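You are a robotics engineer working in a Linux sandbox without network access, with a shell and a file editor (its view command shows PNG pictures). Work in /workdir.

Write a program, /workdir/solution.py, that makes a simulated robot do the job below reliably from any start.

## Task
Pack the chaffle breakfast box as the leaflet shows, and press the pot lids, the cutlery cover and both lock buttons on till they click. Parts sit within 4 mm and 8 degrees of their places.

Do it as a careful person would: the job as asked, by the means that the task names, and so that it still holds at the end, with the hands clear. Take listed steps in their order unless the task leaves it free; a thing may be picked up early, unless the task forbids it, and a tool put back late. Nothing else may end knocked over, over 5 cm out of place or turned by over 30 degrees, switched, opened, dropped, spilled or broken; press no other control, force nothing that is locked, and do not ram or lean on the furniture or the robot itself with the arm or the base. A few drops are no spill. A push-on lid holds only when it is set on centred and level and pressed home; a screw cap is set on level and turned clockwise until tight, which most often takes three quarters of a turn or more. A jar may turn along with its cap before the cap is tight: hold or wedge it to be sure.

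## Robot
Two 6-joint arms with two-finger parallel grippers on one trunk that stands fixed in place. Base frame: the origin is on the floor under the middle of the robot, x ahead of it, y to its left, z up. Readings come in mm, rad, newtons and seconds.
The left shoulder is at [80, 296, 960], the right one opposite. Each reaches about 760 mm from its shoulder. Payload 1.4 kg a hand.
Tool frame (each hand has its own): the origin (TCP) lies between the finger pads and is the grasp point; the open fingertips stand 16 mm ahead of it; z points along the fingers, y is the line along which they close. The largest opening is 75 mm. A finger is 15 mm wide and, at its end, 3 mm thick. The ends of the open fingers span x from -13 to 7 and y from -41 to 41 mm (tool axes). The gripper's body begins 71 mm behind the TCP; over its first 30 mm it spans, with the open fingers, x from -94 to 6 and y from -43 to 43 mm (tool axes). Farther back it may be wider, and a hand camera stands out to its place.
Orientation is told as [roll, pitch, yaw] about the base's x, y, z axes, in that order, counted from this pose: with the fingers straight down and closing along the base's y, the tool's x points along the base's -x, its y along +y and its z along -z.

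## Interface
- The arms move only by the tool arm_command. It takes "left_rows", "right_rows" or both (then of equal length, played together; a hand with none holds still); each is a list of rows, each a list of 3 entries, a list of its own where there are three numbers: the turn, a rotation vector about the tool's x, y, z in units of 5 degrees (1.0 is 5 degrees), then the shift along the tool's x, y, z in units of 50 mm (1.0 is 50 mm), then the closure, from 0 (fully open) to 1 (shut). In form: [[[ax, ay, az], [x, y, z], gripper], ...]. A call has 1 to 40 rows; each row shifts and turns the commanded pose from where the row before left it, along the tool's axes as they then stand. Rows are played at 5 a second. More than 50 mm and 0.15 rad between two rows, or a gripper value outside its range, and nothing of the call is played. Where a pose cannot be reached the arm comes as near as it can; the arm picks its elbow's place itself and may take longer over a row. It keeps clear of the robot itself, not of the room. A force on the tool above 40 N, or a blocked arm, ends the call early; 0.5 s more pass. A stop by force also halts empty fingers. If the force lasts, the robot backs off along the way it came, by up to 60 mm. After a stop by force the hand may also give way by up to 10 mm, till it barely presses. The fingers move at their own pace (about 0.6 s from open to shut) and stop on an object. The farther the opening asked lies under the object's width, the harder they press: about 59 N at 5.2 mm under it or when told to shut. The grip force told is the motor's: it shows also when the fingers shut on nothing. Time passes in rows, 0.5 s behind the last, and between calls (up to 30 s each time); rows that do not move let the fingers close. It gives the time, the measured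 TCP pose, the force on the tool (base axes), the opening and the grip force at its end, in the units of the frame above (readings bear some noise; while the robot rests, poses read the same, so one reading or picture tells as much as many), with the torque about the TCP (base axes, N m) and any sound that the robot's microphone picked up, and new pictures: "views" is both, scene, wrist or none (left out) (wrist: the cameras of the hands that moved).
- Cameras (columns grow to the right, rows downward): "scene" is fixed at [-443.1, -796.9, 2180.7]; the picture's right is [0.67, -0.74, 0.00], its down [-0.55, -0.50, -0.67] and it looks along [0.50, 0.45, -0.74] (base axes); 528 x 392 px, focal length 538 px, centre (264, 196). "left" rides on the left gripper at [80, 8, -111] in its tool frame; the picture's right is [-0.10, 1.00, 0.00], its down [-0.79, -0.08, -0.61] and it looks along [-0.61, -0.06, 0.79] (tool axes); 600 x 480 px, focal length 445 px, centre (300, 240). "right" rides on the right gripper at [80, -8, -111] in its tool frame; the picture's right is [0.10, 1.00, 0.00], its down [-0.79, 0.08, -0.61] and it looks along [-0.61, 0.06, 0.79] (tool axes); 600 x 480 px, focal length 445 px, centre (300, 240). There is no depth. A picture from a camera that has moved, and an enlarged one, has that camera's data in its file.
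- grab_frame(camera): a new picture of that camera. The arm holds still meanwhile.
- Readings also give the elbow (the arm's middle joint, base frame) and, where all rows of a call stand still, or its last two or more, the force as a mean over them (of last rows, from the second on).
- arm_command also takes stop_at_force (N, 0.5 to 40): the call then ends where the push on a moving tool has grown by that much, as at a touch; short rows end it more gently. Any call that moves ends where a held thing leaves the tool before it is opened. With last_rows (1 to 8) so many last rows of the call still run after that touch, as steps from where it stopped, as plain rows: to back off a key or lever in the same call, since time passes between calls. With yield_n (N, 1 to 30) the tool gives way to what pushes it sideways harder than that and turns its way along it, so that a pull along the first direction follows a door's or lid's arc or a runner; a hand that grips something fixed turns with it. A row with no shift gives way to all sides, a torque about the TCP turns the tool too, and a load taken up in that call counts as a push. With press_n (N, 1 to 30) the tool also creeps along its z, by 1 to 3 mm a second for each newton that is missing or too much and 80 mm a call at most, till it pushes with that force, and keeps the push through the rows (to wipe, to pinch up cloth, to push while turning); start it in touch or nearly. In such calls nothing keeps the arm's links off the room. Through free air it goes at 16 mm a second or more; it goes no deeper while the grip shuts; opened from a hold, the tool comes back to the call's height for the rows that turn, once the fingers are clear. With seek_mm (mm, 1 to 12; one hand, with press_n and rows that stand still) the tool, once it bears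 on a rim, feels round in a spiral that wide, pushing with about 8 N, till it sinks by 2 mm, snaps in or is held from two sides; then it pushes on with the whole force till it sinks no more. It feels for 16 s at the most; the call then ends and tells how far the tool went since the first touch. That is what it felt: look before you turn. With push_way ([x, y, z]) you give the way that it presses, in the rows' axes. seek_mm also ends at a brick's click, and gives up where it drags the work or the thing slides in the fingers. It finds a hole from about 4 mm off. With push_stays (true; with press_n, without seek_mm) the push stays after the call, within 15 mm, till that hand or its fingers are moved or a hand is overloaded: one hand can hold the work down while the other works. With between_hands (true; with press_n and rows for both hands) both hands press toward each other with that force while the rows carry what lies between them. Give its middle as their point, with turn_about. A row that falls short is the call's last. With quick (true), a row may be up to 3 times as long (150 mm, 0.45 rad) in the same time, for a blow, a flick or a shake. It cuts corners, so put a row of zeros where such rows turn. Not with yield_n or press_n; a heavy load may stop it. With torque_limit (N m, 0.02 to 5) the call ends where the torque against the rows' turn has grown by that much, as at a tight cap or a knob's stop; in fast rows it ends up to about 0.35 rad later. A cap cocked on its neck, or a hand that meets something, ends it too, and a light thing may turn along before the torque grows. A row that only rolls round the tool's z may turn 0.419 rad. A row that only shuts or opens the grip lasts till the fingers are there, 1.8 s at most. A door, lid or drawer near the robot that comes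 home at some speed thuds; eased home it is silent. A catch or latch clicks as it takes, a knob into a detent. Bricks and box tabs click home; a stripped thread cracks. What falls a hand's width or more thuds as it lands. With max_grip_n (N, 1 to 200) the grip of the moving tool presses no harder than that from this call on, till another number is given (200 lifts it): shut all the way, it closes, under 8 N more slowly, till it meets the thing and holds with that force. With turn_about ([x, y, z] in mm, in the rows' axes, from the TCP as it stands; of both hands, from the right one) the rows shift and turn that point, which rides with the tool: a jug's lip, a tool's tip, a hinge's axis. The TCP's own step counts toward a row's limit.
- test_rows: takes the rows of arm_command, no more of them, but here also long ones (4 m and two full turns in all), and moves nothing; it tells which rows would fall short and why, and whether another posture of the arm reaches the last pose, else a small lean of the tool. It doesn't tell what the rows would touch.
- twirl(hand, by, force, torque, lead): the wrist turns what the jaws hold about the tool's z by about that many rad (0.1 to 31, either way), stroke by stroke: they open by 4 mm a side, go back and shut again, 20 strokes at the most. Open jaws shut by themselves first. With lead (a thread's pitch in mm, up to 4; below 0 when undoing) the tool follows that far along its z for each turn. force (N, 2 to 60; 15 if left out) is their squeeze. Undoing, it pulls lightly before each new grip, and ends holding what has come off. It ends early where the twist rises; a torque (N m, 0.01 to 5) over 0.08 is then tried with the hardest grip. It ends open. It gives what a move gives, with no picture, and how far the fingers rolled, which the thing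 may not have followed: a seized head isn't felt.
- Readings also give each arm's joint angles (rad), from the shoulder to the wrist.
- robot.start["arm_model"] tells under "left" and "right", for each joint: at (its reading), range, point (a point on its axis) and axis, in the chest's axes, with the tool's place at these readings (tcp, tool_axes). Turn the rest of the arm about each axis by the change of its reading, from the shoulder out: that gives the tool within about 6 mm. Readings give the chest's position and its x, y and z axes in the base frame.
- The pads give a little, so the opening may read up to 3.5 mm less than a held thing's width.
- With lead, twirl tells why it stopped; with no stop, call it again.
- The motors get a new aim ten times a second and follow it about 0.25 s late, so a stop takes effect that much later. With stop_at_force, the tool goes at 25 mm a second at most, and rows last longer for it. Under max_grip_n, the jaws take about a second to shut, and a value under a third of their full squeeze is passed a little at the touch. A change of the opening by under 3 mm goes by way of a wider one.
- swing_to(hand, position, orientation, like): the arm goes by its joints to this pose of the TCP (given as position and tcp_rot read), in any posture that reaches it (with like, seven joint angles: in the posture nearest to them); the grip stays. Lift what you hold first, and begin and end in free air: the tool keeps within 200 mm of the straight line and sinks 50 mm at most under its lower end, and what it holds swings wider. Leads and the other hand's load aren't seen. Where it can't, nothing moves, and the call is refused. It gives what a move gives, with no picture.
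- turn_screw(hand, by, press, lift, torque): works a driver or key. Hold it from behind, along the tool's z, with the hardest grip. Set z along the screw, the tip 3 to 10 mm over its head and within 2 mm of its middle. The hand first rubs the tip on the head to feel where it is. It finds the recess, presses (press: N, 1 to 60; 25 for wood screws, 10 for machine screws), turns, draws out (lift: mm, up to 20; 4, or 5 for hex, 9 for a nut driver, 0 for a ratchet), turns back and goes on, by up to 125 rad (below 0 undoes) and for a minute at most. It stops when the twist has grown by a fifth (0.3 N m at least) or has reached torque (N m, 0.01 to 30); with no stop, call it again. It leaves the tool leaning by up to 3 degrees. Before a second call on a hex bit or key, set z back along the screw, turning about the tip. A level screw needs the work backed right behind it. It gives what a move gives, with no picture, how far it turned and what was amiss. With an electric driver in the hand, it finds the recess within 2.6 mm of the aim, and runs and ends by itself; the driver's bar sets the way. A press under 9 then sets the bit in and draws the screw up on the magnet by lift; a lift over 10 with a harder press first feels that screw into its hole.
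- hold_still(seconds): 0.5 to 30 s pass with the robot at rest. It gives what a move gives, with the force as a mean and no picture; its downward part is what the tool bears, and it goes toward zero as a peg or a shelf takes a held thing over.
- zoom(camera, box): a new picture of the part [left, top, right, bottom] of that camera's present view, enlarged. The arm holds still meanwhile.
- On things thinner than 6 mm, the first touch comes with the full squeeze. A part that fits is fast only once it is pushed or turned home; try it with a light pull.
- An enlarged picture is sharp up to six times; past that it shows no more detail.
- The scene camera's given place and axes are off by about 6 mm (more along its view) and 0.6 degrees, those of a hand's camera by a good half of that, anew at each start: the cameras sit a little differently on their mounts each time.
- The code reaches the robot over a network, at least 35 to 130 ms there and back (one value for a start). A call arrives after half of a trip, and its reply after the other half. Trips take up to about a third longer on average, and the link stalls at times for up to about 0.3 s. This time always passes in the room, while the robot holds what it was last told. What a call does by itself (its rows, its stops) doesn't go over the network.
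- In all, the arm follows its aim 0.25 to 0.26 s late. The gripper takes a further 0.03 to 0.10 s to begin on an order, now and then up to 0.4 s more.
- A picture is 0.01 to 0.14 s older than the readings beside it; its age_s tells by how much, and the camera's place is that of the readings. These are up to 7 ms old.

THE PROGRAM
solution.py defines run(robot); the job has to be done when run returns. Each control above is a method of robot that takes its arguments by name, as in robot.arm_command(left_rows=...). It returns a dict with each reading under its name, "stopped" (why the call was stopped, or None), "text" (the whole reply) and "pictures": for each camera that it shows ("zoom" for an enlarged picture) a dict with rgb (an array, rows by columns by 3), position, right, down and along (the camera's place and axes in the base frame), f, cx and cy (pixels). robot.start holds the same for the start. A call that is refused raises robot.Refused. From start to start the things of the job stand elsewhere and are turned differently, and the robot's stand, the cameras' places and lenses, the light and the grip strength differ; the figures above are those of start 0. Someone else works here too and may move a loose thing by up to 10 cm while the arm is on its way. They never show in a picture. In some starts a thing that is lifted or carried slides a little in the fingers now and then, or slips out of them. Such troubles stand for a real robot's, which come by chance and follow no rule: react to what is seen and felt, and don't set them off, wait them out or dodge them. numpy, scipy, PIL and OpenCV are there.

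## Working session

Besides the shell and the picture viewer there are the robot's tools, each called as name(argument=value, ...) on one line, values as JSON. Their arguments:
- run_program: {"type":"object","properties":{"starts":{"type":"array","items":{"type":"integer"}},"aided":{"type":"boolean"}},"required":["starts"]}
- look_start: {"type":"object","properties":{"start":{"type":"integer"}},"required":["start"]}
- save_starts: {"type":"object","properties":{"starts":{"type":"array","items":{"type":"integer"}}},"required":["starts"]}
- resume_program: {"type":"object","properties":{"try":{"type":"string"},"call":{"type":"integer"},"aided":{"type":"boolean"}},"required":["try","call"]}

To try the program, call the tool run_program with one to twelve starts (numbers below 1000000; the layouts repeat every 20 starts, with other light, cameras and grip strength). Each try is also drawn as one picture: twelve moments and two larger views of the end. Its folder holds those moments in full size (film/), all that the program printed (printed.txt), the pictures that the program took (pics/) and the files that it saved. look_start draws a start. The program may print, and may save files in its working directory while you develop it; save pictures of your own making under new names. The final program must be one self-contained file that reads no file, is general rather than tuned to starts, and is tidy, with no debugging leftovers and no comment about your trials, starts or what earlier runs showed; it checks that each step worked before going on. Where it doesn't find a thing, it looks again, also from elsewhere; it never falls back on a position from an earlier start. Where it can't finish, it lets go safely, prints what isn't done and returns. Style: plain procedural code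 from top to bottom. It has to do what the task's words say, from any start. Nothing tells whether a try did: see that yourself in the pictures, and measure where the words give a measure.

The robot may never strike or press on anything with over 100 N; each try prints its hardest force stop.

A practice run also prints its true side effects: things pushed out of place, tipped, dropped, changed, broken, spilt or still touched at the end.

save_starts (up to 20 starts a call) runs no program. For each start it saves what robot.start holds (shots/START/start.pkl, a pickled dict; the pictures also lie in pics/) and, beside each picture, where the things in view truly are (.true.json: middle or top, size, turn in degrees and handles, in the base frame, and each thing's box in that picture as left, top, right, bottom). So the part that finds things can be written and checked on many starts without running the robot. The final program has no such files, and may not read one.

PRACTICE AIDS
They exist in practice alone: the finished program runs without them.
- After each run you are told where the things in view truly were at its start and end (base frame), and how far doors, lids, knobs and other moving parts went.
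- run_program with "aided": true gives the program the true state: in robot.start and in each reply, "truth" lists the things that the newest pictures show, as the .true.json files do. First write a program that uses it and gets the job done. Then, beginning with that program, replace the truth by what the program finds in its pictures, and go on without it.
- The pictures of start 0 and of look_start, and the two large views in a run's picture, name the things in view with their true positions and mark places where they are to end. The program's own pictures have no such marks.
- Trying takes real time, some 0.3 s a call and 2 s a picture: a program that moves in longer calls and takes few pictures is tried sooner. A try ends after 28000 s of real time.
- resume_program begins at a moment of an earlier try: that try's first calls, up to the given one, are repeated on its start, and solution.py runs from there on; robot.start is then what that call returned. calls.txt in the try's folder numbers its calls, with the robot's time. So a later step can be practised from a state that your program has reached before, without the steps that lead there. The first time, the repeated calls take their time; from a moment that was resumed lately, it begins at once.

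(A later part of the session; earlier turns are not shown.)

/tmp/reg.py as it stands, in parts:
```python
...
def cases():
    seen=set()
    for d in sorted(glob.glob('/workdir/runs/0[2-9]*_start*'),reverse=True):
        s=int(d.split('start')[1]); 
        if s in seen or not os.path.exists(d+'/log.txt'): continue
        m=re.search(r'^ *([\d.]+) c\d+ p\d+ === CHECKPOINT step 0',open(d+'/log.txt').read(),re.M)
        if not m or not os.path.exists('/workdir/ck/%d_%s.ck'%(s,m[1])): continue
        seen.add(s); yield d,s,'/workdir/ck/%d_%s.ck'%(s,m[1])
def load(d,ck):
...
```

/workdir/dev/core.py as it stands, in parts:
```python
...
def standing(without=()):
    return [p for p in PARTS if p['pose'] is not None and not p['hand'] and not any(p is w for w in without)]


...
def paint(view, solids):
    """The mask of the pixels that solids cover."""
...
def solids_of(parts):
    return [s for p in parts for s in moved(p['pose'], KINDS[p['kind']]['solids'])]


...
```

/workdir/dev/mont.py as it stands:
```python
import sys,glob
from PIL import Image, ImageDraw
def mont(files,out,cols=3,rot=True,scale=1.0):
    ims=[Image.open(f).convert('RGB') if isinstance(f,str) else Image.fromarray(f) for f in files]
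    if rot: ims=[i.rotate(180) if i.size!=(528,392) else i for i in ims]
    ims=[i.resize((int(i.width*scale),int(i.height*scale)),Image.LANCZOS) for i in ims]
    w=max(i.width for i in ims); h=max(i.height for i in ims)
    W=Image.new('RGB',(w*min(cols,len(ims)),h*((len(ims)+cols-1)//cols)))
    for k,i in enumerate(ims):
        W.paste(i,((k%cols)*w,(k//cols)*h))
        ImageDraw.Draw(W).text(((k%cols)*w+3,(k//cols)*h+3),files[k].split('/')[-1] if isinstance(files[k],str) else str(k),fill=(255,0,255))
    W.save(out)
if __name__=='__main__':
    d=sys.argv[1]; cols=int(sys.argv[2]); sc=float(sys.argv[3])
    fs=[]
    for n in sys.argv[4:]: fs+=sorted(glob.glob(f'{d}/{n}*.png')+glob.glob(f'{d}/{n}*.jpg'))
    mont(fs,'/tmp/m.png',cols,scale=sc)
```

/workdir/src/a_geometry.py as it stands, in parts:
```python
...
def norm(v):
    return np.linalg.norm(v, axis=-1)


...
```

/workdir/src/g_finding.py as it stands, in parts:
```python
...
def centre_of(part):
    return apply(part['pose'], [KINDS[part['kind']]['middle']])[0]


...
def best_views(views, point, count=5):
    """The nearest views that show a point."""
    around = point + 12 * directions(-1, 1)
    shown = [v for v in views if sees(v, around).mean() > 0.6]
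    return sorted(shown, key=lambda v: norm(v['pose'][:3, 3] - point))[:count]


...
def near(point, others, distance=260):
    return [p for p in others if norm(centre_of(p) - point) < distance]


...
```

```bash
cd /workdir; cat dev/drv.py; cat dev/u.py; cat dev/ed.py
```

```text
"""development driver: logging, checkpoints, debug pictures"""
import sys; sys.path.insert(0,'/workdir/dev')
from u import *
import resource, core, u, functools, traceback, glob, zlib, json, re
START=os.getcwd().split('start')[-1]; CALLS=[0]; DEPTH=[0]
def L(*a):
    with open('log.txt','a') as f: print('%6.1f c%d p%d'%(WORLD.get('t') or 0,CALLS[0],len(u.LOG)),' '*DEPTH[0]+' '.join(x if isinstance(x,str) else '%.2f'%x if isinstance(x,float) else str(x) for x in a),file=f)
class Counting:
    def __init__(s,r): s.r=r; s.start=r.start; s.Refused=r.Refused
    def __getattr__(s,n):
        f=getattr(s.r,n)
        def g(**k):
            CALLS[0]+=1
            try: r=f(**k)
            except s.Refused as e: L('REFUSED',n,str(e)[:300]); raise
            tx=r.get('text','')
            extra=[l for l in tx.split('\n') if l.strip() and not re.match(r'(stops so far|t:|left_|right_|\w+ joints allow|chest|picture|truth|\s*(left|right|zoom|scene):)',l)]
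            if extra and n not in('grab_frame','zoom','swing_to'): L('TEXT',' | '.join(extra)[:400], *(['q']+[str(r[h+'_joint angles']) for h in SIDE if h+'_rows' in k] if 'reach' in tx else []))
            if 'truth' in r and r['truth']: WORLD['truth']=r['truth']
            return r
        return g
def wrap(name,pre=None,post=None):
    f=getattr(core,name)
    @functools.wraps(f)
    def g(*a,**k):
        if pre: L(name,*pre(*a,**k)); DEPTH[0]+=1
        try: r=f(*a,**k)
        finally: DEPTH[0]-=bool(pre)
        if post:
            o=post(r,*a,**k)
            if o is not None: L(name+' ->',*o)
        return r
    setattr(core,name,g)
def sd(M): v=unscrew(M); return str(np.r_[v[:3],v[3:]/DEG].round(1))
def tdesc(t): return 'lean%.0f roll%.0f'%(np.degrees(np.arccos(-t[2,2])),np.degrees(np.arcsin(abs(t[2,1]))))
def snap(views,parts,tag):
    ims=[draw(v,[(KINDS[p['kind']],p['pose'],(255,0,255) if k==len(parts)-1 else (0,255,255)) for k,p in enumerate(parts)]) for v in views]
    os.makedirs('dbg',exist_ok=True)
    for v,im in zip(views,ims): cv2.imwrite('dbg/%03d.jpg'%v.get('n',0),im[...,::-1],[cv2.IMWRITE_JPEG_QUALITY,88])
def true_rel(part):
    T=WORLD.get('truth') or []; b=[t for t in T if t['name']=='breakfast box']; box=WORLD['box']['pose']
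    c=[t for t in T if NAMES.get(t['name'],t['name'])==part['kind']]
    if not b or not c: return ''
    B=shift(*b[0]['centre'][:2],740)@about(2,b[0]['yaw']*DEG); mine=apply(inverse(box),[centre_of(part)])[0]
    e=min((apply(inverse(B),[t['centre']])[0]-mine for t in c),key=norm); return 'truth-mine '+str(e.round(1))
def hooks():
    record()
    oo=core.observe
    def observe(views,things):
        core.update_held(); b=[p['pose'].copy() for p,_ in things]; r=oo(views,things)
        L('observe',*['%s s%.2f d%s'%(p['kind'],s,sd(inverse(B)@p['pose'])) for (p,_),s,B in zip(things,r[1],b)],'warp',*[sd(inverse(tool_pose(v['hand']))@r[0][v['hand']]@tool_pose(v['hand'])) for v in views[-1:]],true_rel(things[-1][0]))
        snap(views,[p for p,_ in things],'o'); return r
    core.observe=observe
    sh=core.find_in_hand
    def still_held(part,views,*a):
        g=part['grasp'].copy(); r=sh(part,views,*a); core.update_held(); snap(views,[part],'h')
        if not r or abs(g-part['grasp']).max()>0: L('in_hand',r,'slid',sd(part['grasp']@inverse(g)))
        return r
    core.find_in_hand=still_held
    wrap('grab',lambda h,p,g:(h,p['kind'],centre_of(p).round(),'mark',float(g['mark'][0]),'which',g['which'][0],'span %.0f'%g['span'][0],'' if g['sound'][0] else 'UNSOUND',tdesc(p['pose']@g['tool'][0]),'at',g['grip'][0][:3,3].round(),'slant',str((unscrew(g['tool'][0]@inverse(g['grip'][0]))[3:]/DEG).round())),lambda r,h,p,g:('opening',ARMS[h]['opening']))
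    wrap('set_down',lambda p,t,w,b=None:(p['hand'],p['kind'],t['poses'](w)[0][:3,3].round(),'drop',float(t['drop'](w)[0]),tdesc(t['poses'](w)[0]@inverse(p['grasp']))))
    wrap('hand_over',lambda p,plan:(p['hand'],p['kind'],plan['pose'][:3,3].round(),plan['taken']['grip'][0][:3,3].round(),'mark',float(plan['mark'])))
    wrap('look_for',lambda p:(p['kind'],),lambda r,p:(centre_of(p).round(),p['pose'][2,:3].round(2)))
    wrap('find_box',lambda:(),lambda r:(WORLD['box']['pose'][:3,3].round(),))
    wrap('recover',lambda t:SETBACKS.__setitem__(0,SETBACKS[0]+1) or ('!!!',str(t) if isinstance(t,Setback) else ''.join(traceback.format_exception(t))[-900:],[a['opening'] for a in ARMS.values()]))
    wrap('press_home',lambda p:(p['kind'],),lambda r,p:(r,)); wrap('find_anyhow',None,lambda r,n,*a:(n,[(p[:3,3].round(),p[2,:3].round(2)) for p in r]))
    wrap('let_go',None,lambda r,h,s:(ARMS[h]['opening'],) if s==3 else None)
    ol=core.look_from
    def look_from(*a):
        if WORLD['t']>LIMIT[0]: raise TimeUp()
        return ol(*a)
    core.look_from=look_from
    wrap('lower',None,lambda r,h,g,hs,*a:(np.round(hs,1),'left',float(r),'F',ARMS[h]['force'].round(),'xy',(tool_pose(h)-g)[:2,3].round(1)))
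    wrap('settle',None,lambda r,h,g,tol=0.7,*a,**k:(r.round(1),) if norm(r)>tol*1.4 else None)
    wrap('drag',lambda h,t,l,p:(l['kind'],sd(inverse(l['pose'])@p),tdesc(t)),lambda r,h,t,l,p:(centre_of(l).round(),)); wrap('press',lambda h,g,p,n:(h,),lambda r,h,g,p,n:(WORLD['heard']-n,(apply(tool_pose(h),[p])-apply(g,[p]))[0].round(1)))
    wrap('find_again',None,lambda r,p,v,*a:(p['kind'],r,centre_of(p).round(),float(heading(p['pose'])/DEG)))
    os_=core.send
    def send(hand,*a,**k):
        q0=ARMS[hand]['q'].copy(); a0=ARMS[hand]['aim'].copy(); r=os_(hand,*a,**k)
        with open('sends.pkl','ab') as f: pickle.dump((hand,q0,a0,ARMS[hand]['aim'],ARMS[hand]['q'],ARMS[hand]['force'],sys._getframe(1).f_code.co_name,sys._getframe(2).f_code.co_name,ARMS[hand]['part'] and ARMS[hand]['part']['kind']),f)
        return r
    core.send=send
    wrap('tip_in',lambda h,p,P,g,m:(),lambda r,h,p,P,g,m:(None,) if r is None else (tdesc(r[0]),r[1][:3,3].round(),'opening',ARMS[h]['opening'],(tool_pose(h)-r[0])[:3,3].round(1)))
    wrap('refit_riders',None,lambda r,p,v:[(x['lost'],round(float(unscrew(inverse(p['pose'])@x['pose'])[3]/DEG))) for x in riders(p) if not x.get('done')])
    wrap('draw_near',lambda p:(p['kind'],centre_of(p).round(),p['pose'][2,:3].round(1),round(float(heading(p['pose'])/DEG))),lambda r,p:(centre_of(p).round(),p['pose'][2,:3].round(1),round(float(heading(p['pose'])/DEG))))
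    wrap('slide',None,lambda r,h,g,*a,**k:(tdesc(g),'yaw %.0f'%np.degrees(np.arctan2(g[1,2],g[0,2])),apply(g,[[0,0,16]])[0].round(),(tool_pose(h)-g)[:3,3].round(1),ARMS[h]['force'].round()) if sys._getframe(2).f_code.co_name in('draw_near','tip_in') else None)
    wrap('way_down',None,lambda r,*a:(float(top_mark(r)),))
    wrap('box_goal',None,lambda r:(WORLD['box']['pose'][:2,3].round(),r[0][:2,3].round(),[p['kind'] for p in r[1]]))
    wrap('seat_error',None,lambda r,p,s:(p['kind'],r[0].round(1),float(r[1])))
def checkpoint(step):
    WORLD['step']=step; core.read(WORLD['robot'].hold_still(seconds=0.5))
    b=zlib.compress(pickle.dumps((ARMS,{k:v for k,v in WORLD.items() if k!='robot'},PARTS,SIGHTINGS,SPOTS,CALLS[0])),1)
    open('/workdir/ck/%s_%.1f.ck'%(START,WORLD['t']),'wb').write(b); L('=== CHECKPOINT step',step,'call',CALLS[0],'cpu %.0f'%time.process_time(),'rss',resource.getrusage(0).ru_maxrss//1024,time.strftime('%H:%M'))
def restore(name):
    a,w,p,s,sp,c=pickle.loads(zlib.decompress(open(name,'rb').read())); ARMS.clear(); ARMS.update(a); [x.setdefault('shunned',[]) for x in ARMS.values()]; WORLD.update(w); PARTS[:]=p; SIGHTINGS[:]=s; SPOTS[:]=sp; CALLS[0]=c
def setup(robot):
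    hooks(); robot=Counting(robot); t=robot.start['t']
    if t>1:
        restore(min(glob.glob('/workdir/ck/%s_*.ck'%START),key=lambda f:abs(float(f.split('_')[-1][:-3])-t))); WORLD['robot']=robot; core.read(robot.start)
    return robot
class TimeUp(Exception): pass
def prepare(robot):
    robot=setup(robot); core.print=lambda *a:None
    if robot.start['t']<1:
        core.begin(robot); WORLD['tag']='cal'; core.make_ready(); WORLD['tag']='work'; checkpoint(0)
        d='/workdir/states/start%d'%(int(START)%20); os.makedirs(d,exist_ok=True); save_state(d+'/state.pkl')
def main(robot,steps=range(20),limit=1900):
    k=-1; failed=[]; LIMIT[0]=limit
    try:
        prepare(robot)
        for k in [k for k in steps if k>=WORLD['step']]:
            L('##### STEP',k,STEPS[k][0])
            try: core.persist(core.do_step,*STEPS[k],tries=TRIES[0])
            except TROUBLES as e:
                L('GIVING UP STEP',k,str(e)); failed.append((k,str(e))); core.make_safe()
                if k in(0,10,11,14): break
                bad=[p for p in PARTS if p['kind']==STEPS[k][0] and not p.get('done')]
                bad=max(bad,key=lambda p:(p['pose'] is None,bool(p.get('lost')),p['pose'] is not None and norm(centre_of(p)-shoulder('left')))); bad.update(done=True,lost=False)
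                if bad['pose'] is None: PARTS[:]=[p for p in PARTS if p is not bad]
            checkpoint(k+1)
        core.make_safe(); print('ended, setbacks',SETBACKS[0],'failed',failed)
    except TimeUp: L('TIME UP',k); print('time up at',k,failed)
    except Exception: L(traceback.format_exc()[-1500:]); print('FAILED',k)
TRIES=[6]; SETBACKS=[0]; LIMIT=[1e9]

def far(robot,kinds=('chaffle','ice pack'),least=660,seed=None):
    """pick the farthest parts and park them"""
    try:
        if robot: prepare(robot)
        if seed is not None: core.RANDOM.bit_generator.state=np.random.default_rng(seed).bit_generator.state
        LIMIT[0]=WORLD['t']+400; res=[]
        for p in list(PARTS):
            d=min(norm((centre_of(p)-shoulder(h))[:2]) for h in SIDE)
            if p['kind'] in kinds and d>least and not p.get('done'):
                L('##### FAR',p['kind'],d); n=SETBACKS[0]
                try: core.persist(core.deliver,p,lambda maps:core.parking(p,maps,list(SIDE)),tries=3); res.append((p['kind'],round(d),'ok',SETBACKS[0]-n))
                except TROUBLES as e: L('GIVING UP',str(e)); res.append((p['kind'],round(d),str(e))); core.make_safe(); p['lost']=False
        print(res)
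    except TimeUp: print('time up')
    except Exception: L(traceback.format_exc()[-1500:]); print('FAILED')

def strokes(robot):
    """try strokes on the flat chaffle and the ice pack"""
    try:
        prepare(robot); LIMIT[0]=WORLD['t']+400
        flat=[p for p in PARTS if p['kind']=='chaffle' and p['pose'][2,2]<0.5]; st=[p for p in PARTS if p['kind']=='chaffle' and p['pose'][2,2]>0.5]
        st.sort(key=lambda p:-min(norm((centre_of(p)-shoulder(h))[:2]) for h in SIDE))
        for p in flat[:1]+st[:1]+[p for p in PARTS if p['kind']=='ice pack']:
            for c in (0,2):
                core.CROSSWISE[0]=c; L('##### FAR stroke',c)
                try: core.draw_near(p)
                except TROUBLES as e: L('!!!',str(e)); core.recover(e)
    except TimeUp: print('time up')
    except Exception: L(traceback.format_exc()[-1500:]); print('FAILED')
def far2(robot,steps=(0,1,2)):
    try:
        prepare(robot)
        for k in [k for k in steps if k>=WORLD['step']]:
            L('##### STEP',k,STEPS[k][0]); core.persist(core.do_step,*STEPS[k],tries=5); checkpoint(k+1)
    except Exception: L(traceback.format_exc()[-1500:]); print('FAILED'); return
    far(None)
import os; os.environ['OMP_NUM_THREADS']='1'; os.environ['OPENBLAS_NUM_THREADS']='1'
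import core
from core import *
import pickle,time
from mont import mont
cv2.setNumThreads(1)
np.set_printoptions(precision=2, suppress=True, linewidth=200)
def reset():
    SPOTS.clear(); ARMS.clear(); SIGHTINGS.clear(); PARTS.clear(); WORLD.clear()
    for h in SIDE: ARMS[h]=dict(slack=np.zeros(6),errors=ERROR_MEANS.copy(),casts=[],sag=np.zeros(6),closure=0.,part=None); set_errors(h,ERROR_MEANS.copy())
    WORLD.update(heard=0,box=dict(kind='box',pose=None,hand=None))
def rgb_of(view): return view['rgb'] if 'rgb' in view else np.clip((view['soft']/512)**2-4,0,255).astype(np.uint8)
def draw(view,items,s=1.,im=None,blockers=()):
    if im is None: im=cv2.resize(rgb_of(view),None,fx=s,fy=s,interpolation=cv2.INTER_CUBIC)
    for shape,pose,*col in items:
        P=outline(view,pose,shape,list(blockers),3)
        for p in linearised(view,pose,P)[0]: cv2.circle(im,tuple(int(round(a)) for a in ((p+.5)*s-.5)*16),10,col[0] if col else (255,0,255),-1,cv2.LINE_AA,4)
    return im
LOG=[]
def log(*a):
    with open('log.txt','a') as f: print('%6.1f #%d'%(WORLD.get('t') or 0,len(LOG)),*a,file=f)
def record(keep=True):
    """log every picture (png) with arm states and truth"""
    orig=core.make_view; oread=core.read
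    def rd(reply):
        if 'truth' in reply: WORLD['truth']=reply['truth']
        WORLD['t']=reply.get('t',WORLD.get('t'))
        return oread(reply)
    def mv(hand,pic):
        v=orig(hand,pic); v['n']=len(LOG)
        e=dict(hand=hand,f=pic['f'],cx=pic['cx'],cy=pic['cy'],png=cv2.imencode('.png',pic['rgb'],[cv2.IMWRITE_PNG_COMPRESSION,1])[1],states=v['states'],truth=WORLD.get('truth'),tag=WORLD.get('tag'),t=WORLD.get('t'))
        LOG.append(None)
        with open('views.pkl','ab') as f: pickle.dump(e,f)
        return v
    core.make_view=mv; core.read=rd
def entries(d):
    out=[]
    with open(d+'/views.pkl','rb') as f:
        while True:
            try: out.append(pickle.load(f))
            except EOFError: return out
def view_of(e):
    for h,(q,sl,o) in e['states'].items(): ARMS[h].update(q=q,slack=sl,opening=o)
    rgb=cv2.imdecode(e['png'],1); v=core.make_view(e['hand'],dict(rgb=rgb,f=e['f'],cx=e['cx'],cy=e['cy'])); v['rgb']=rgb
    return v
def save_state(name='state.pkl'):
    pickle.dump((ARMS,{k:v for k,v in WORLD.items() if k!='robot'},PARTS,SIGHTINGS,SPOTS),open(name,'wb'))
def load_state(name):
    a,w,p,s,*sp=pickle.load(open(name,'rb')); ARMS.clear(); ARMS.update(a); WORLD.update(w); PARTS[:]=p; SIGHTINGS[:]=s
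    for h,a in ARMS.items(): a.setdefault('shunned',[]); set_errors(h,np.r_[a['errors'],np.zeros(35-len(a['errors']))])
    if sp: SPOTS[:]=sp[0]
    else: SPOTS[:]=WORLD.pop('spots'); SIGHTINGS[:]=[(h,q,sl,[(k,seen,spread)]) for h,q,sl,k,seen,spread in s]
def show_cal():
    for h,a in ARMS.items(): e=a['errors']; print(h,sum(s[0]==h for s in SIGHTINGS),e[:3],*np.degrees(e[3:6])[None],*np.degrees(e[6:30]).reshape(-1,6),e[30:])
def residuals():
    R=[]
    for hand,q,slack,things in SIGHTINGS:
        C=camera_model(hand,q,slack)[0]
        for k,seen,spread in things:
            m=inverse(seen)@inverse(C)@SPOTS[k]; a=seen[:3,3]; b=(inverse(C)@SPOTS[k])[:3,3]
            R.append(np.r_[norm(np.cross(unit(a),b)),unscrew(m)@np.linalg.solve(spread,unscrew(m)),k])
    return np.array(R)
NAMES={'breakfast box':'box','chaffle half':'chaffle','sausage link':'sausage','cream cheese pot':'cheese pot','breakfast box lid':'lid','travel fork':'fork','travel spoon':'spoon','lock button':'button','cutlery cover':'cover'}
def truth_of(E):
    T=[]
    for e in E:
        for t in e['truth'] or []:
            T=[o for o in T if not(o['name']==t['name'] and norm(np.array(o['centre'])-t['centre'])<12)]+[t]
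    return T
def truth_poses(T,box=None):
    b=[t for t in T if t['name']=='breakfast box'][-1]
    G=(WORLD['box']['pose'] if box is None else box)@inverse(shift(*b['centre'][:2],740)@about(2,b['yaw']*DEG))
    G=shift(*(apply(G,[b['centre']])[0,:2]-b['centre'][:2]),0)
    return [(NAMES.get(t['name'],t['name']),G@shift(*t['centre'])@about(2,t['yaw']*DEG)@shift(*-KINDS[NAMES.get(t['name'],t['name'])]['middle']),t) for t in T if NAMES.get(t['name'],t['name']) in KINDS]
RUNS=sorted(__import__('glob').glob('/workdir/runs/009_start*')+__import__('glob').glob('/workdir/runs/013_start*'))
def recal(d):
    reset(); load_state(d+'/state.pkl'); E=entries(d); old=list(SIGHTINGS); SIGHTINGS.clear()
    for e in E:
        m=[s for s in old if s[0]==e['hand'] and norm(s[1]-e['states'][e['hand']][0])<1e-6]
        if m and e['tag'] in('find','cal'):
            v=view_of(e); k,seen,_=m[0][3][0]
            note_sightings(v,{k:track(KINDS['box'],v['pose']@seen,alone(v),weights(10,10,10,2,2,2),(4,3,2,2,2))})
    calibrate(6); WORLD['box']['pose']=SPOTS[-1]; PARTS[:]=[WORLD['box']]; save_state(d+'/state2.pkl')
def crops(V,point,half=60,items=(),colour=None,n=4,size=240):
    out=[]
    for v in best_views(V,np.array(point,float),n):
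        X=apply(inverse(v['pose']),[point])[0]; u=pixels(v,X); w=half*v['f']/X[2]; s=size/2/w
        M=np.float32([[s,0,size/2-s*u[0]],[0,s,size/2-s*u[1]]]); im=cv2.warpAffine(rgb_of(v),M,(size,size),flags=cv2.INTER_CUBIC)
        for shape,pose,*col in items:
            P=outline(v,pose,shape,[],5/s)
            for p in linearised(v,pose,P)[0]: cv2.circle(im,tuple(int(round(a)) for a in (M[:,:2]@p+M[:,2])*16),10,col[0] if col else (255,0,255),-1,cv2.LINE_AA,4)
        out.append(im)
        if colour: out.append(cv2.warpAffine(np.dstack([(colour_map(v,colour)*255).astype(np.uint8)]*3),M,(size,size)))
    return out+[np.zeros((size,size,3),np.uint8)]*(n*(1+bool(colour))-len(out))
import re
def sub(f,a,b,n=1):
    p='/workdir/src/'+f+('' if f.endswith('.py') else '.py'); s=open(p).read()
    assert s.count(a)>=1,(f,a[:60]); assert n==0 or s.count(a)==n,(f,a[:60],s.count(a))
    open(p,'w').write(s.replace(a,b))
def put(f,name,text):
    """replace a top-level function (text may hold several, or be empty)"""
    p='/workdir/src/'+f+('' if f.endswith('.py') else '.py'); s=open(p).read()
    m=re.search(r'^def %s\(.*?(?=^\S|\Z)'%name,s,re.S|re.M) if False else re.search(r'^def %s\([^\n]*\n(?:(?:[ \t][^\n]*)?\n)*'%name,s+'\n',re.M)
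    assert m,(f,name)
    tail=s[m.end():]; new=s[:m.start()]+(text.strip('\n')+'\n\n\n' if text.strip() else '')+tail
    open(p,'w').write(new.rstrip('\n')+'\n')
```

```bash
cd /workdir; cat > /tmp/c1.py <<'E'
import sys; sys.path.insert(0,'/tmp')
from reg import *
for d,s,ck in cases():
    try: V=load(d,ck)
    except ValueError: continue
    line='%2d '%s
    for name in ('spoon','fork','chaffle'):
        H=[]
        for p in PARTS:
            if p['kind']!=name or p['pose'] is None: continue
            for v in best_views(V,centre_of(p),4):
                m=paint(v,solids_of([p]))&(1-paint(v,solids_of([o for o in near(centre_of(p),standing([p])) if norm((centre_of(o)-v['pose'][:3,3])[:2])<norm((centre_of(p)-v['pose'][:3,3])[:2])])))&v['free'][1:-1,1:-1]
                m=cv2.erode(m,np.ones((5,5)))>0
                c=v['codes'][m]; k=c%16; j=(c//16)%192; i=c//16//192
                a,b=(i-96)/48,(j-120)/48
                H.append(np.c_[(np.arctan2(-b,a)/DEG+60)%360-60,np.hypot(a,b),3+k/6])
        if not H: continue
        H=np.vstack(H)
        if len(H): line+='| %s h%s s%s l%.1f '%(name[:2],np.percentile(H[:,0],[10,50,90]).round().astype(int),np.percentile(H[:,1],[10,50,90]).round(2),np.median(H[:,2]))
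    print(line,flush=True)
E
time python3 /tmp/c1.py
```

```text
86 | sp h[47 53 57] s[0.98 1.16 1.29] l4.8 | fo h[73 78 80] s[0.89 1.23 1.36] l5.0 | ch h[53 57 62] s[0.69 0.88 0.99] l4.5 
79 | sp h[44 50 56] s[0.88 1.11 1.35] l4.5 | fo h[72 77 79] s[0.92 1.22 1.59] l4.7 | ch h[54 57 60] s[0.81 0.93 1.04] l4.5 
72 | sp h[42 48 53] s[0.82 1.03 1.24] l4.7 | fo h[72 76 77] s[0.83 1.08 1.28] l5.0 | ch h[53 56 60] s[0.76 0.93 1.05] l4.5 
57 | sp h[48 53 55] s[1.02 1.16 1.27] l4.7 | fo h[74 78 80] s[0.98 1.32 1.57] l4.8 | ch h[53 57 60] s[0.76 0.88 0.95] l4.5 
53 | sp h[44 51 56] s[0.83 1.11 1.31] l4.7 | fo h[72 77 80] s[0.88 1.24 1.59] l4.8 | ch h[55 58 61] s[0.79 0.94 1.03] l4.7 
35 | sp h[45 51 57] s[0.94 1.14 1.32] l4.8 | fo h[75 77 80] s[1.02 1.32 1.61] l4.8 | ch h[55 58 61] s[0.78 0.93 1.01] l4.7 
34 | sp h[47 52 57] s[0.97 1.18 1.36] l4.5 | fo h[74 78 80] s[0.94 1.3  1.53] l4.7 | ch h[54 58 60] s[0.8  0.89 1.01] l4.7 
30 | sp h[  0 180 225] s[0.   0.02 0.03] l4.8 | fo h[72 77 79] s[0.8  1.03 1.36] l4.8 | ch h[54 59 65] s[0.62 0.91 1.06] l4.7 
66 | sp h[47 53 58] s[0.94 1.16 1.32] l4.8 | fo h[74 79 80] s[0.92 1.27 1.4 ] l5.0 | ch h[54 58 63] s[0.72 0.93 1.05] l4.7 
52 | sp h[43 50 54] s[0.87 1.11 1.28] l4.7 | fo h[72 78 79] s[0.91 1.38 1.55] l4.7 | ch h[55 58 62] s[0.78 0.94 1.06] l4.5 
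46 | sp h[44 50 55] s[0.96 1.14 1.3 ] l4.5 | fo h[72 77 79] s[0.94 1.32 1.49] l4.8 | ch h[52 57 60] s[0.68 0.91 1.02] l4.3 
39 | sp h[45 51 56] s[0.93 1.14 1.32] l4.7 | fo h[73 77 80] s[0.96 1.26 1.54] l4.8 | ch h[55 58 60] s[0.82 0.93 1.03] l4.3 
32 | sp h[43 47 54] s[0.9  1.02 1.27] l4.7 | fo h[72 76 78] s[0.81 1.14 1.34] l4.8 | ch h[53 57 59] s[0.73 0.91 1.02] l4.5 
45 | sp h[48 54 58] s[1.02 1.23 1.42] l4.7 | fo h[74 78 80] s[0.99 1.39 1.65] l4.8 | ch h[54 58 61] s[0.73 0.89 1.02] l4.7 
48 | sp h[40 47 52] s[0.84 1.02 1.2 ] l4.5 | fo h[73 77 79] s[0.92 1.28 1.47] l4.8 | ch h[54 57 60] s[0.75 0.89 0.99] l4.5 
43 | sp h[44 51 56] s[0.93 1.14 1.32] l4.5 | fo h[74 78 79] s[0.99 1.34 1.55] l4.7 | ch h[54 57 60] s[0.79 0.95 1.06] l4.5 
41 | sp h[46 54 58] s[0.92 1.1  1.25] l4.8 | fo h[74 78 80] s[0.84 1.16 1.34] l5.0 | ch h[54 58 61] s[0.78 0.9  1.02] l4.5 
37 | sp h[48 53 55] s[1.09 1.25 1.33] l4.5 | fo h[74 77 79] s[1.04 1.41 1.59] l4.7 | ch h[54 57 60] s[0.78 0.91 1.01] l4.7 
28 | sp h[47 52 56] s[0.99 1.19 1.35] l4.5 | fo h[73 77 79] s[0.89 1.24 1.59] l4.8 | ch h[53 57 60] s[0.77 0.94 1.08] l4.5 
26 | sp h[45 51 55] s[0.97 1.17 1.32] l4.7 | fo h[72 77 79] s[0.92 1.32 1.59] l4.8 | ch h[55 59 62] s[0.79 0.91 1.03] l4.7 
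25 | sp h[47 53 57] s[1.   1.22 1.39] l4.7 | fo h[73 78 80] s[0.96 1.36 1.67] l4.8 | ch h[54 57 60] s[0.69 0.93 1.08] l4.5 
24 | sp h[41 49 55] s[0.81 1.06 1.26] l4.7 | fo h[75 78 80] s[0.92 1.28 1.59] l5.0 | ch h[55 59 63] s[0.76 0.94 1.04] l4.8 
22 | sp h[37 45 53] s[0.73 0.96 1.22] l4.7 | fo h[73 77 79] s[0.95 1.26 1.55] l4.8 | ch h[54 58 60] s[0.82 0.91 1.02] l4.5 
21 | sp h[44 51 54] s[0.96 1.14 1.28] l4.7 | fo h[72 76 79] s[0.92 1.21 1.53] l4.8 | ch h[55 58 61] s[0.79 0.93 1.05] l4.5 
20 | sp h[48 53 56] s[0.92 1.06 1.29] l4.8 | fo h[75 78 80] s[0.9  1.17 1.35] l5.0 | ch h[54 58 61] s[0.72 0.88 1.01] l4.7 
38 | sp h[48 54 59] s[0.97 1.15 1.32] l4.8 | fo h[74 78 82] s[0.93 1.23 1.45] l5.0 | ch h[54 58 60] s[0.74 0.9  1.02] l4.5 
36 | sp h[46 53 56] s[0.83 1.02 1.14] l4.8 | fo h[75 78 80] s[0.81 1.08 1.36] l5.0 | ch h[55 58 61] s[0.79 0.89 0.99] l4.7 
33 | sp h[45 51 57] s[0.87 1.14 1.33] l4.7 | fo h[71 76 79] s[0.77 1.1  1.51] l5.0 | ch h[54 57 60] s[0.77 0.91 1.01] l4.5 
31 | sp h[41 48 56] s[0.69 1.02 1.31] l4.8 | fo h[72 75 78] s[0.8  1.06 1.42] l4.8 | ch h[55 58 62] s[0.79 0.92 1.02] l4.8 
29 | sp h[45 51 56] s[0.81 1.15 1.32] l4.8 | fo h[74 77 81] s[0.97 1.34 1.52] l5.0 | ch h[53 57 60] s[0.76 0.91 1.01] l4.7 
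27 | sp h[47 52 57] s[1.02 1.2  1.39] l4.7 | fo h[73 78 79] s[1.02 1.39 1.59] l4.8 | ch h[55 58 61] s[0.81 0.98 1.14] l4.5 
23 | sp h[43 50 56] s[0.83 1.02 1.26] l4.8 | fo h[74 78 80] s[0.93 1.27 1.54] l4.8 | ch h[54 58 60] s[0.77 0.9  1.02] l4.5 
 3 | sp h[47 53 57] s[1.   1.2  1.38] l4.7 | fo h[74 77 80] s[1.02 1.34 1.61] l4.8 | ch h[54 57 60] s[0.78 0.97 1.1 ] l4.3 
18 | sp h[48 55 59] s[0.99 1.21 1.4 ] l4.7 | fo h[74 77 80] s[0.98 1.2  1.57] l5.0 | ch h[54 58 63] s[0.75 0.93 1.04] l4.8 
17 | sp h[48 54 56] s[1.03 1.24 1.32] l4.7 | fo h[74 78 80] s[1.   1.41 1.63] l4.8 | ch h[53 57 60] s[0.77 0.92 1.01] l4.3 
15 | sp h[41 47 51] s[0.81 0.97 1.15] l4.8 | fo h[72 76 78] s[0.86 1.14 1.36] l5.0 | ch h[53 57 61] s[0.72 0.89 0.98] l4.7 
14 | sp h[45 51 56] s[0.94 1.15 1.33] l4.7 | fo h[74 77 79] s[1.   1.32 1.53] l4.8 | ch h[54 57 60] s[0.8  0.89 0.99] l4.7 
10 | sp h[46 52 57] s[0.94 1.18 1.38] l4.7 | fo h[72 76 79] s[0.94 1.26 1.47] l4.8 | ch h[53 57 60] s[0.78 0.94 1.08] l4.3 
real	0m29.670s
user	0m28.303s
sys	0m1.081s
```

```bash
cd /workdir; cat src/f_looking.py; sed -n 120,290p src/e_vision.py
```

```text
# ---------------------------------------------------------------- choosing where to look from

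FOCAL = 445.


def camera_choices(hand, targets, distances, maps, count=1500):
    """Joint angles from which the hand's camera has one of the targets in the free part of its picture."""
    targets = np.reshape(targets, (-1, 3))
    targets = targets[RANDOM.integers(len(targets), size=count)]
    toward = np.arctan2(targets[:, 1] - 300 * SIDE[hand], targets[:, 0] - 60)
    yaw, lean, roll, column, row, distance = RANDOM.uniform([-1, -0.35, -1.7, 230, 80, distances[0]],
                                                            [1, 0.9, 1.7, 370, 190, distances[1]], (count, 6)).T
    tools = about(2, toward + yaw) @ about(1, -lean) @ about(2, roll) @ about(1, np.pi)
    spot = apply(mount(hand), unit(np.c_[column - 300, row - 240, np.full(count, FOCAL)]) * distance[:, None])
    tools[:, :3, 3] = targets - (tools[:, :3, :3] @ spot[..., None])[..., 0]
    q = solve_joints(hand, tools)
    q = q[(joint_room(hand, q) > 0.06) & (q[:, 2] > 0.7) & (tools[:, 0, 3] > 190)]
    return q[(headroom(hand, q, maps) > 22) & (body_gap(hand, q) > 5)]


def planned_view(hand, q):
    """The view that the camera would have, without a picture."""
    frames = links(hand, q)
    return dict(hand=hand, pose=frames[6] @ mount(hand), f=FOCAL, centre=np.array([299.5, 239.5]), codes=np.empty((480, 600), bool),
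                robot=arm_solids(hand, frames, ARMS[hand]['opening'], False))


def in_sight(hand, q, points):
    """Which points lie in the picture beside the fingers, and the rays to them, for each set of joint angles."""
    view = planned_view(hand, home(hand))
    free = np.pad(cv2.erode(1 - paint(view, view['robot']), np.ones((15, 15)))[8:-8, 8:-8], 8)
    cameras = links(hand, q)[6] @ mount(hand)
    u = np.clip(pixels(view, apply(inverse(cameras), points)), 0, [599, 479]).astype(int)
    return free[u[..., 1], u[..., 0]] > 0, points - cameras[:, None, :3, 3]


def effort(hand, q):
    return abs(q - true_joints(hand)).max(-1)


def look_from(hand, choices, maps):
    """A picture from the first of the choices that the arm can get to."""
    for q in choices[:6]:
        try:
            travel(hand, q, maps, rest=1)
            return take(hand)
        except Setback:
            pass
    raise Setback(f'the {hand} camera has no place to look from')


def note_box(view, fit, elsewhere):
    if elsewhere:
        SPOTS.append(fit[0])
    note_sightings(view, {len(SPOTS) - 1: fit})
    calibrate()
    WORLD['box']['pose'] = SPOTS[-1]


def find_box():
    """Looks over the table with either hand until the box is seen."""
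    maps = relief()
    for y in (-50, -300, 200, -50, -450, 350) * 3:
        hand = 'left' if y + RANDOM.uniform(-150, 150) > 0 else 'right'
        q = camera_choices(hand, (520, y, TABLE), (400, 520), maps)
        around = block(440, 640, y - 200, y + 200, TABLE, TABLE + 60)
        seen, rays = in_sight(hand, q, np.vstack([around, (around + around.mean(0)) / 2]))
        view = look_from(hand, q[np.argsort(-seen.mean(1) + unit(rays)[..., 2].mean(1))], maps)
        fit = search_box(view)
        if fit and fit[2] > 0.58 and fit[3] > 300:
            return note_box(view, fit, True)
    raise Setback('the box is not to be seen')


def calibrate_arm(hand, wanted=9):
    """Sights the box from postures that differ as much as may be."""
    maps, box, done = relief(), WORLD['box'], [home(hand)]
    for _ in range(2 * wanted):
        if sum(s[0] == hand for s in SIGHTINGS) >= wanted:
            return
        corners = apply(box['pose'], KINDS['box']['hull'])
        q = camera_choices(hand, corners.mean(0), (270, 560), maps, 2500)
        seen, rays = in_sight(hand, q, corners)
        sight = seen.mean(1) * (unit(rays)[..., 2].mean(1) < -0.5)
        q = q[sight >= min(0.85, np.sort(sight)[-20:][0])]
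        novelty = norm((q[:, None] - done) * [1.5, 1, 0.7, 1, 1.3, 0.8]).min(1)
        view = look_from(hand, q[np.argsort(0.25 * effort(hand, q) - novelty)], maps)
        done.append(true_joints(hand))
        fit = track(KINDS['box'], box['pose'], alone(view), weights(10, 10, 10, 2, 2, 2), (12, 8, 6, 4, 3, 2, 2))
        if fit[2] < 0.58:
            fit = search_box(view, box['pose'])
        if fit[2] < 0.55:
            fit = search_box(view) or fit
        if fit[2] > 0.55 and fit[3] > 200:
            note_box(view, fit, norm(fit[0][:3, 3] - box['pose'][:3, 3]) > (15 if sum(s[0] == hand for s in SIGHTINGS) > 3 else 70))


def survey(low, high, times=2):
    """Pictures from the free hands that show each spot of a stretch of the table so many times."""
    maps, views = relief(), []
    x, y = np.meshgrid(np.arange(low[0], high[0], 30), np.arange(low[1], high[1], 30))
    spots = np.c_[x.ravel(), y.ravel(), np.full(x.size, TABLE + 15)]
    need = np.full(len(spots), float(times))
    hands = [hand for hand in SIDE if not ARMS[hand]['part']]
    for hand in hands:
        own = spots[:, 1] * SIDE[hand] > (-150 if len(hands) > 1 else -400)
        q = camera_choices(hand, spots[own], (330, 500), maps, 2500) if own.any() else []
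        if not len(q):
            continue
        seen, rays = in_sight(hand, q, spots)
        seen = seen * np.clip((620 - norm(rays)) / 120, 0, 1) * np.clip((-unit(rays)[..., 2] - 0.42) / 0.2, 0, 1)
        share = np.where((spots[:, 1] * SIDE[hand] > -40) | (hand == hands[-1]), 1, 0.1)
        while len(views) < 24:
            gain = np.minimum(seen, need) @ share
            if gain.max() < min(22, 0.12 * len(spots)):
                break
            views.append(look_from(hand, q[np.argsort(-gain / (1 + 0.15 * effort(hand, q)))], maps))
            alike = norm(q - true_joints(hand))
            need = np.maximum(need - seen[alike.argmin()], 0)
            seen[alike < 0.5] = 0
    return views


def begin(robot):
    """Sets up what is known before anything has been seen, and brings both arms home."""
    for known in (ARMS, WORLD, PARTS, SIGHTINGS, SPOTS):
        known.clear()
    for hand in SIDE:
        ARMS[hand] = dict(slack=np.zeros(6), casts=[], sag=np.zeros(6), closure=0., part=None, shunned=[])
        set_errors(hand, ERROR_MEANS.copy())
    x = ORIGIN[0] + np.arange(MAP_SIZE[0], dtype=np.float32)
    unknown = np.tile(TABLE + np.clip(100 + 2 * (x[:, None] - 620), 100, 300), MAP_SIZE[1])
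    WORLD.update(robot=robot, heard=0, box=dict(kind='box', pose=None, hand=None), fixtures=unknown.astype(np.float32))
    PARTS.append(WORLD['box'])
    read(robot.start)
    for hand in SIDE:
        resync(hand)
    for hand in SIDE:
        travel(hand, home(hand))

        t = t * near / (t * near + (1 - t) * far)
        found.append(np.c_[corners[start[k]] + t[:, None] * (corners[end[k]] - corners[start[k]]),
                           side[k, 1] / length[k], -side[k, 0] / length[k],
                           np.full(len(s), list(COLOURS).index(colour) if colour else -1)])
    points = np.vstack(found + [np.zeros((0, 6))])
    X = apply(M, points[:, :3])
    half = np.array(view['codes'].shape[::-1]) / 2
    inside = (abs(pixels(view, X) - half) < half - 5).all(1)
    points, X, eye = points[inside], apply(view['pose'], X[inside]), view['pose'][:3, 3]
    return points[~hidden(X, eye, moved(pose, shape['solids']) + view['robot'] + blockers)]


def linearised(view, pose, points):
    """Where outline points appear, and how they move along their normals when the part moves."""
    M = inverse(view['pose']) @ pose
    X, n = apply(M, points[:, :3]), points[:, 3:5]
    g = (np.c_[n, -(X[:, :2] * n).sum(1) / X[:, 2]] * view['f'] / X[:, 2:]) @ M[:3, :3]
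    return pixels(view, X), np.c_[g, np.cross(points[:, :3], g)]


def edges(view, u, points, reach):
    """The way from each point to the likeliest edge along its normal (px), and its weight."""
    n, t = points[:, 3:5], np.arange(-reach - 3, reach + 4)
    line = (u[:, None] + t[:, None] * n[:, None]).astype(np.float32)
    aside = (1.5 * n[:, None, ::-1] * [-1, 1]).astype(np.float32)
    profile = sum(cv2.remap(view['soft'], line + k * aside, None, cv2.INTER_LINEAR, borderMode=cv2.BORDER_REPLICATE)
                  for k in (-1, 0, 1)) / np.float32(192)
    slope = norm(profile[:, 3:-1] - profile[:, 1:-3]) / 2
    g = slope[:, 1:-1]
    score = np.where((g >= slope[:, :-2]) & (g > slope[:, 2:]), np.minimum(g, 8 + 0.1 * g), 0)
    codes = lookup(view['codes'], line)
    belongs = np.ones(g.shape)
    for index in np.unique(points[points[:, 5] >= 0, 5]):
        these = points[:, 5] == index
        p = COLOUR_TABLES[list(COLOURS)[int(index)]][codes[these]]
        inner = np.max([p[:, :-6], p[:, 1:-5], p[:, 2:-4]], 0)
        belongs[these] = 0.1 + 0.9 * inner * (1 - 0.3 * (p[:, 5:-1] + p[:, 6:]))
    score = score * belongs * np.exp(-(t[3:-3] / reach) ** 2)
    k, i = score.argmax(1), np.arange(len(u))
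    before, peak, after = slope[i, k], slope[i, k + 1], slope[i, k + 2]
    way = t[k + 3] + np.clip(0.5 * (before - after) / (before - 2 * peak + after - 1e-9), -0.5, 0.5)
    return way, np.clip((peak - 1) / 3, 0, 1) * (score[i, k] > 0) * np.minimum(1, 2.5 * belongs[i, k])


def track(shape, pose, views, prior, reaches=(8, 5, 3, 2, 2), blockers=(), centre=None):
    """Fits a part's outlines to the edges in the views. The prior holds it near the centre pose.

    Each view may be off by its own slop. Returns the pose, the information that the pictures give about it,
    the share of the outline that lies on edges, the number of points that were to be seen,
    and for each view by itself its information and its pull on the pose.
    """
    centre = pose if centre is None else centre
    apart = np.zeros((len(views), 6))
    for turn, reach in enumerate(reaches):
        if turn % 3 == 0:
            sets = [outline(view, pose @ screw(v), shape, list(blockers)) for view, v in zip(views, apart)]
        local, found = adjoint(inverse(pose)), []
        for k, (view, points) in enumerate(zip(views, sets)):
            if len(points) > 3:
                u, J = linearised(view, pose @ screw(apart[k]), points)
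                found.append((k, J, *edges(view, u, points, reach), local @ view['slop'] @ local.T))
        if not found:
            return pose, np.zeros((6, 6)), 0., 0, []
        offset, before, step = unscrew(inverse(centre) @ pose), apart.copy(), np.zeros(6)
        for width in (0.7, 0.35, 0.25, 0.25):
            terms, evidence = [], []
            for k, J, way, weight, slop in found:
                w = weight / (1 + ((way - J @ (step + apart[k] - before[k])) / (reach * width)) ** 2) / (0.6 * reach) ** 2
                H = J.T @ (J * w[:, None])
                evidence.append((views[k], H, J.T @ (w * way) + H @ before[k]))
                terms.append(np.linalg.solve(np.eye(6) + H @ slop, np.c_[H, evidence[-1][2]]))
            information, pull = np.sum(terms, 0)[:, :6], np.sum(terms, 0)[:, 6]
            step = np.linalg.solve(information + prior, pull - prior @ offset)
            for (k, *_, slop), term in zip(found, terms):
                apart[k] = slop @ (term[:, 6] - term[:, :6] @ step)
        pose = pose @ screw(step)
    fits = np.concatenate([weight * (abs(way - J @ (step + apart[k] - before[k])) < 1.2) for k, J, way, weight, _ in found])
    return pose, information, fits.mean(), len(fits), [(view, H, pull - H @ step) for view, H, pull in evidence]


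COMPASS = np.float32([np.cos(np.arange(20) * np.pi / 10), np.sin(np.arange(20) * np.pi / 10)])


def overlap(view, maps, shape, poses):
    """How well a part at each pose fills a patch of its colour and ends where that ends."""
    colour, seen = maps
    X = apply(inverse(view['pose']) @ poses, shape['hull'])
    u = pixels(view, X).astype(np.float32)
    each = np.arange(len(u))[:, None]
    corners = u[each, (u @ COMPASS).argmax(1)]
    sides = np.roll(corners, -1, 1) - corners
    length = norm(sides) + 1e-6
    done = np.cumsum(length, 1)
    s = (np.arange(28, dtype=np.float32) + 0.5) / 28 * done[:, -1:]
    k = (done[:, None] < s[..., None]).sum(2)
    along = sides[each, k] / length[each, k, None]
    rim = corners[each, k] + along * (s - done[each, k] + length[each, k])[..., None]
    middle, out = rim.mean(1, keepdims=True), along[..., ::-1] * np.float32([1, -1])
    total = 0.
    for scale, margin, gain in ((0.3, 0, 0.25), (0.65, 0, 0.35), (0.92, 0, 0.4), (1.03, 2.5, -0.35), (1.14, 4, -0.25)):
        p = middle + (rim - middle) * scale + out * margin + 1
        total = total + gain * (lookup(seen, p) * (lookup(colour, p) - (0.3 if gain > 0 else 0))).mean(1)
    return np.where(X[..., 2].min(1) > 30, total, 0)


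def hunting_maps(view, shape, blockers=()):
    colour = np.max([colour_map(view, name) for name in set(shape['colour'].split('+'))], 0)
    return np.pad(colour, 1), view['free'] * np.pad(1 - paint(view, blockers), 1)


def hunt(shape, poses, views, maps, spread, rounds=6, keep=12):
    """Improves candidate poses by trial; the columns of spread are the moves that are tried."""
    scores = np.zeros(0)
    for turn in range(rounds + 1):
        scores = sum(overlap(view, m, shape, poses) for view, m in zip(views, maps))
        best = np.argsort(-scores)[:keep]
        if turn == rounds:
            return poses[best], scores[best]
        moves = RANDOM.normal(size=(len(best), 20, spread.shape[1])) @ spread.T * 0.65 ** turn
        moves[:, 0] = 0
        poses = (poses[best, None] @ screw(moves.reshape(-1, 6)).reshape(len(best), 20, 4, 4)).reshape(-1, 4, 4)


def on_plane(view, u, z):
    """The points at height z that pixels show."""
    rays = np.c_[(np.reshape(u, (-1, 2)) - view['centre']) / view['f'], np.ones(np.size(u) // 2)] @ view['pose'][:3, :3].T
    eye = view['pose'][:3, 3]
    return eye + rays * ((z - eye[2]) / np.minimum(rays[:, 2], -0.05))[:, None]


# ---------------------------------------------------------------- calibrating on the box

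# An arm's errors: its camera's mount, the four terms of error_terms for each joint, and the place of its base.
ERROR_UNITS = np.r_[np.ones(3), np.full(27, DEG), np.ones(3), DEG, DEG]
ERROR_MEANS = ERROR_UNITS * np.r_[0, 0, 0, -0.3, 0, 0,
                                  0, 0.2, 0, 0, 0, 0,
                                  0, 0.035, 0.02, 0.33, 0.25, 0,
                                  -0.085, 0, 0, 0, -0.03, -0.05,
                                  0, 0, 0, 0.05, 0.115, 0,
                                  0, 0, -2.9, 0, -0.75]
ERROR_SIGMAS = ERROR_UNITS * np.r_[2.3, 2.3, 4.3, 0.2, 0.15, 0.27,
                                   0.4, 0.15, 0.25, 2.3, 1.1, 2.5,
                                   0.01, 0.01, 0.012, 0.05, 0.25, 0.01,
                                   0.03, 0.012, 0.012, 0.02, 0.015, 0.012,
                                   0.01, 0.03, 0.01, 0.03, 0.035, 0.01,
                                   10, 2, 1.5, 0.23, 0.21]
JOINT_NOISE = np.array([0.05, 0.03, 0.03, 0.03, 0.03, 0.03]) * DEG
SIGHTINGS = []
SPOTS = []


def camera_model(hand, q, slack):
    """The camera's pose, and how it moves (base frame) with the arm's errors and with its joints."""
    terms = error_terms(hand, q, slack)
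    frames = links(hand, q + terms @ ARMS[hand]['errors'][6:30])
    camera, screws = frames[6] @ mount(hand), joint_screws(hand, frames)
    return camera, np.c_[adjoint(camera), screws @ terms, adjoint(ARMS[hand]['base'])[:, :5]], screws


def calibrate(rounds=3):
    """Fits both arms' errors, and the poses of things that stand flat on the table, to all sightings of them."""
    n = len(ERROR_SIGMAS)
    for _ in range(rounds):
        H = np.zeros((2 * n + 6 * len(SPOTS),) * 2)
        g = np.zeros(len(H))
        for k, arm in enumerate(ARMS.values()):
            H[k * n:k * n + n, k * n:k * n + n] = np.diag(ERROR_SIGMAS ** -2)
            g[k * n:k * n + n] = (ERROR_MEANS - arm['errors']) / ERROR_SIGMAS ** 2
        for k, spot in enumerate(SPOTS):
            at, flat = slice(2 * n + 6 * k, 2 * n + 6 * k + 6), weights(300, 300, 0.3, 0.05, 0.05, 90)
            H[at, at] = flat
```

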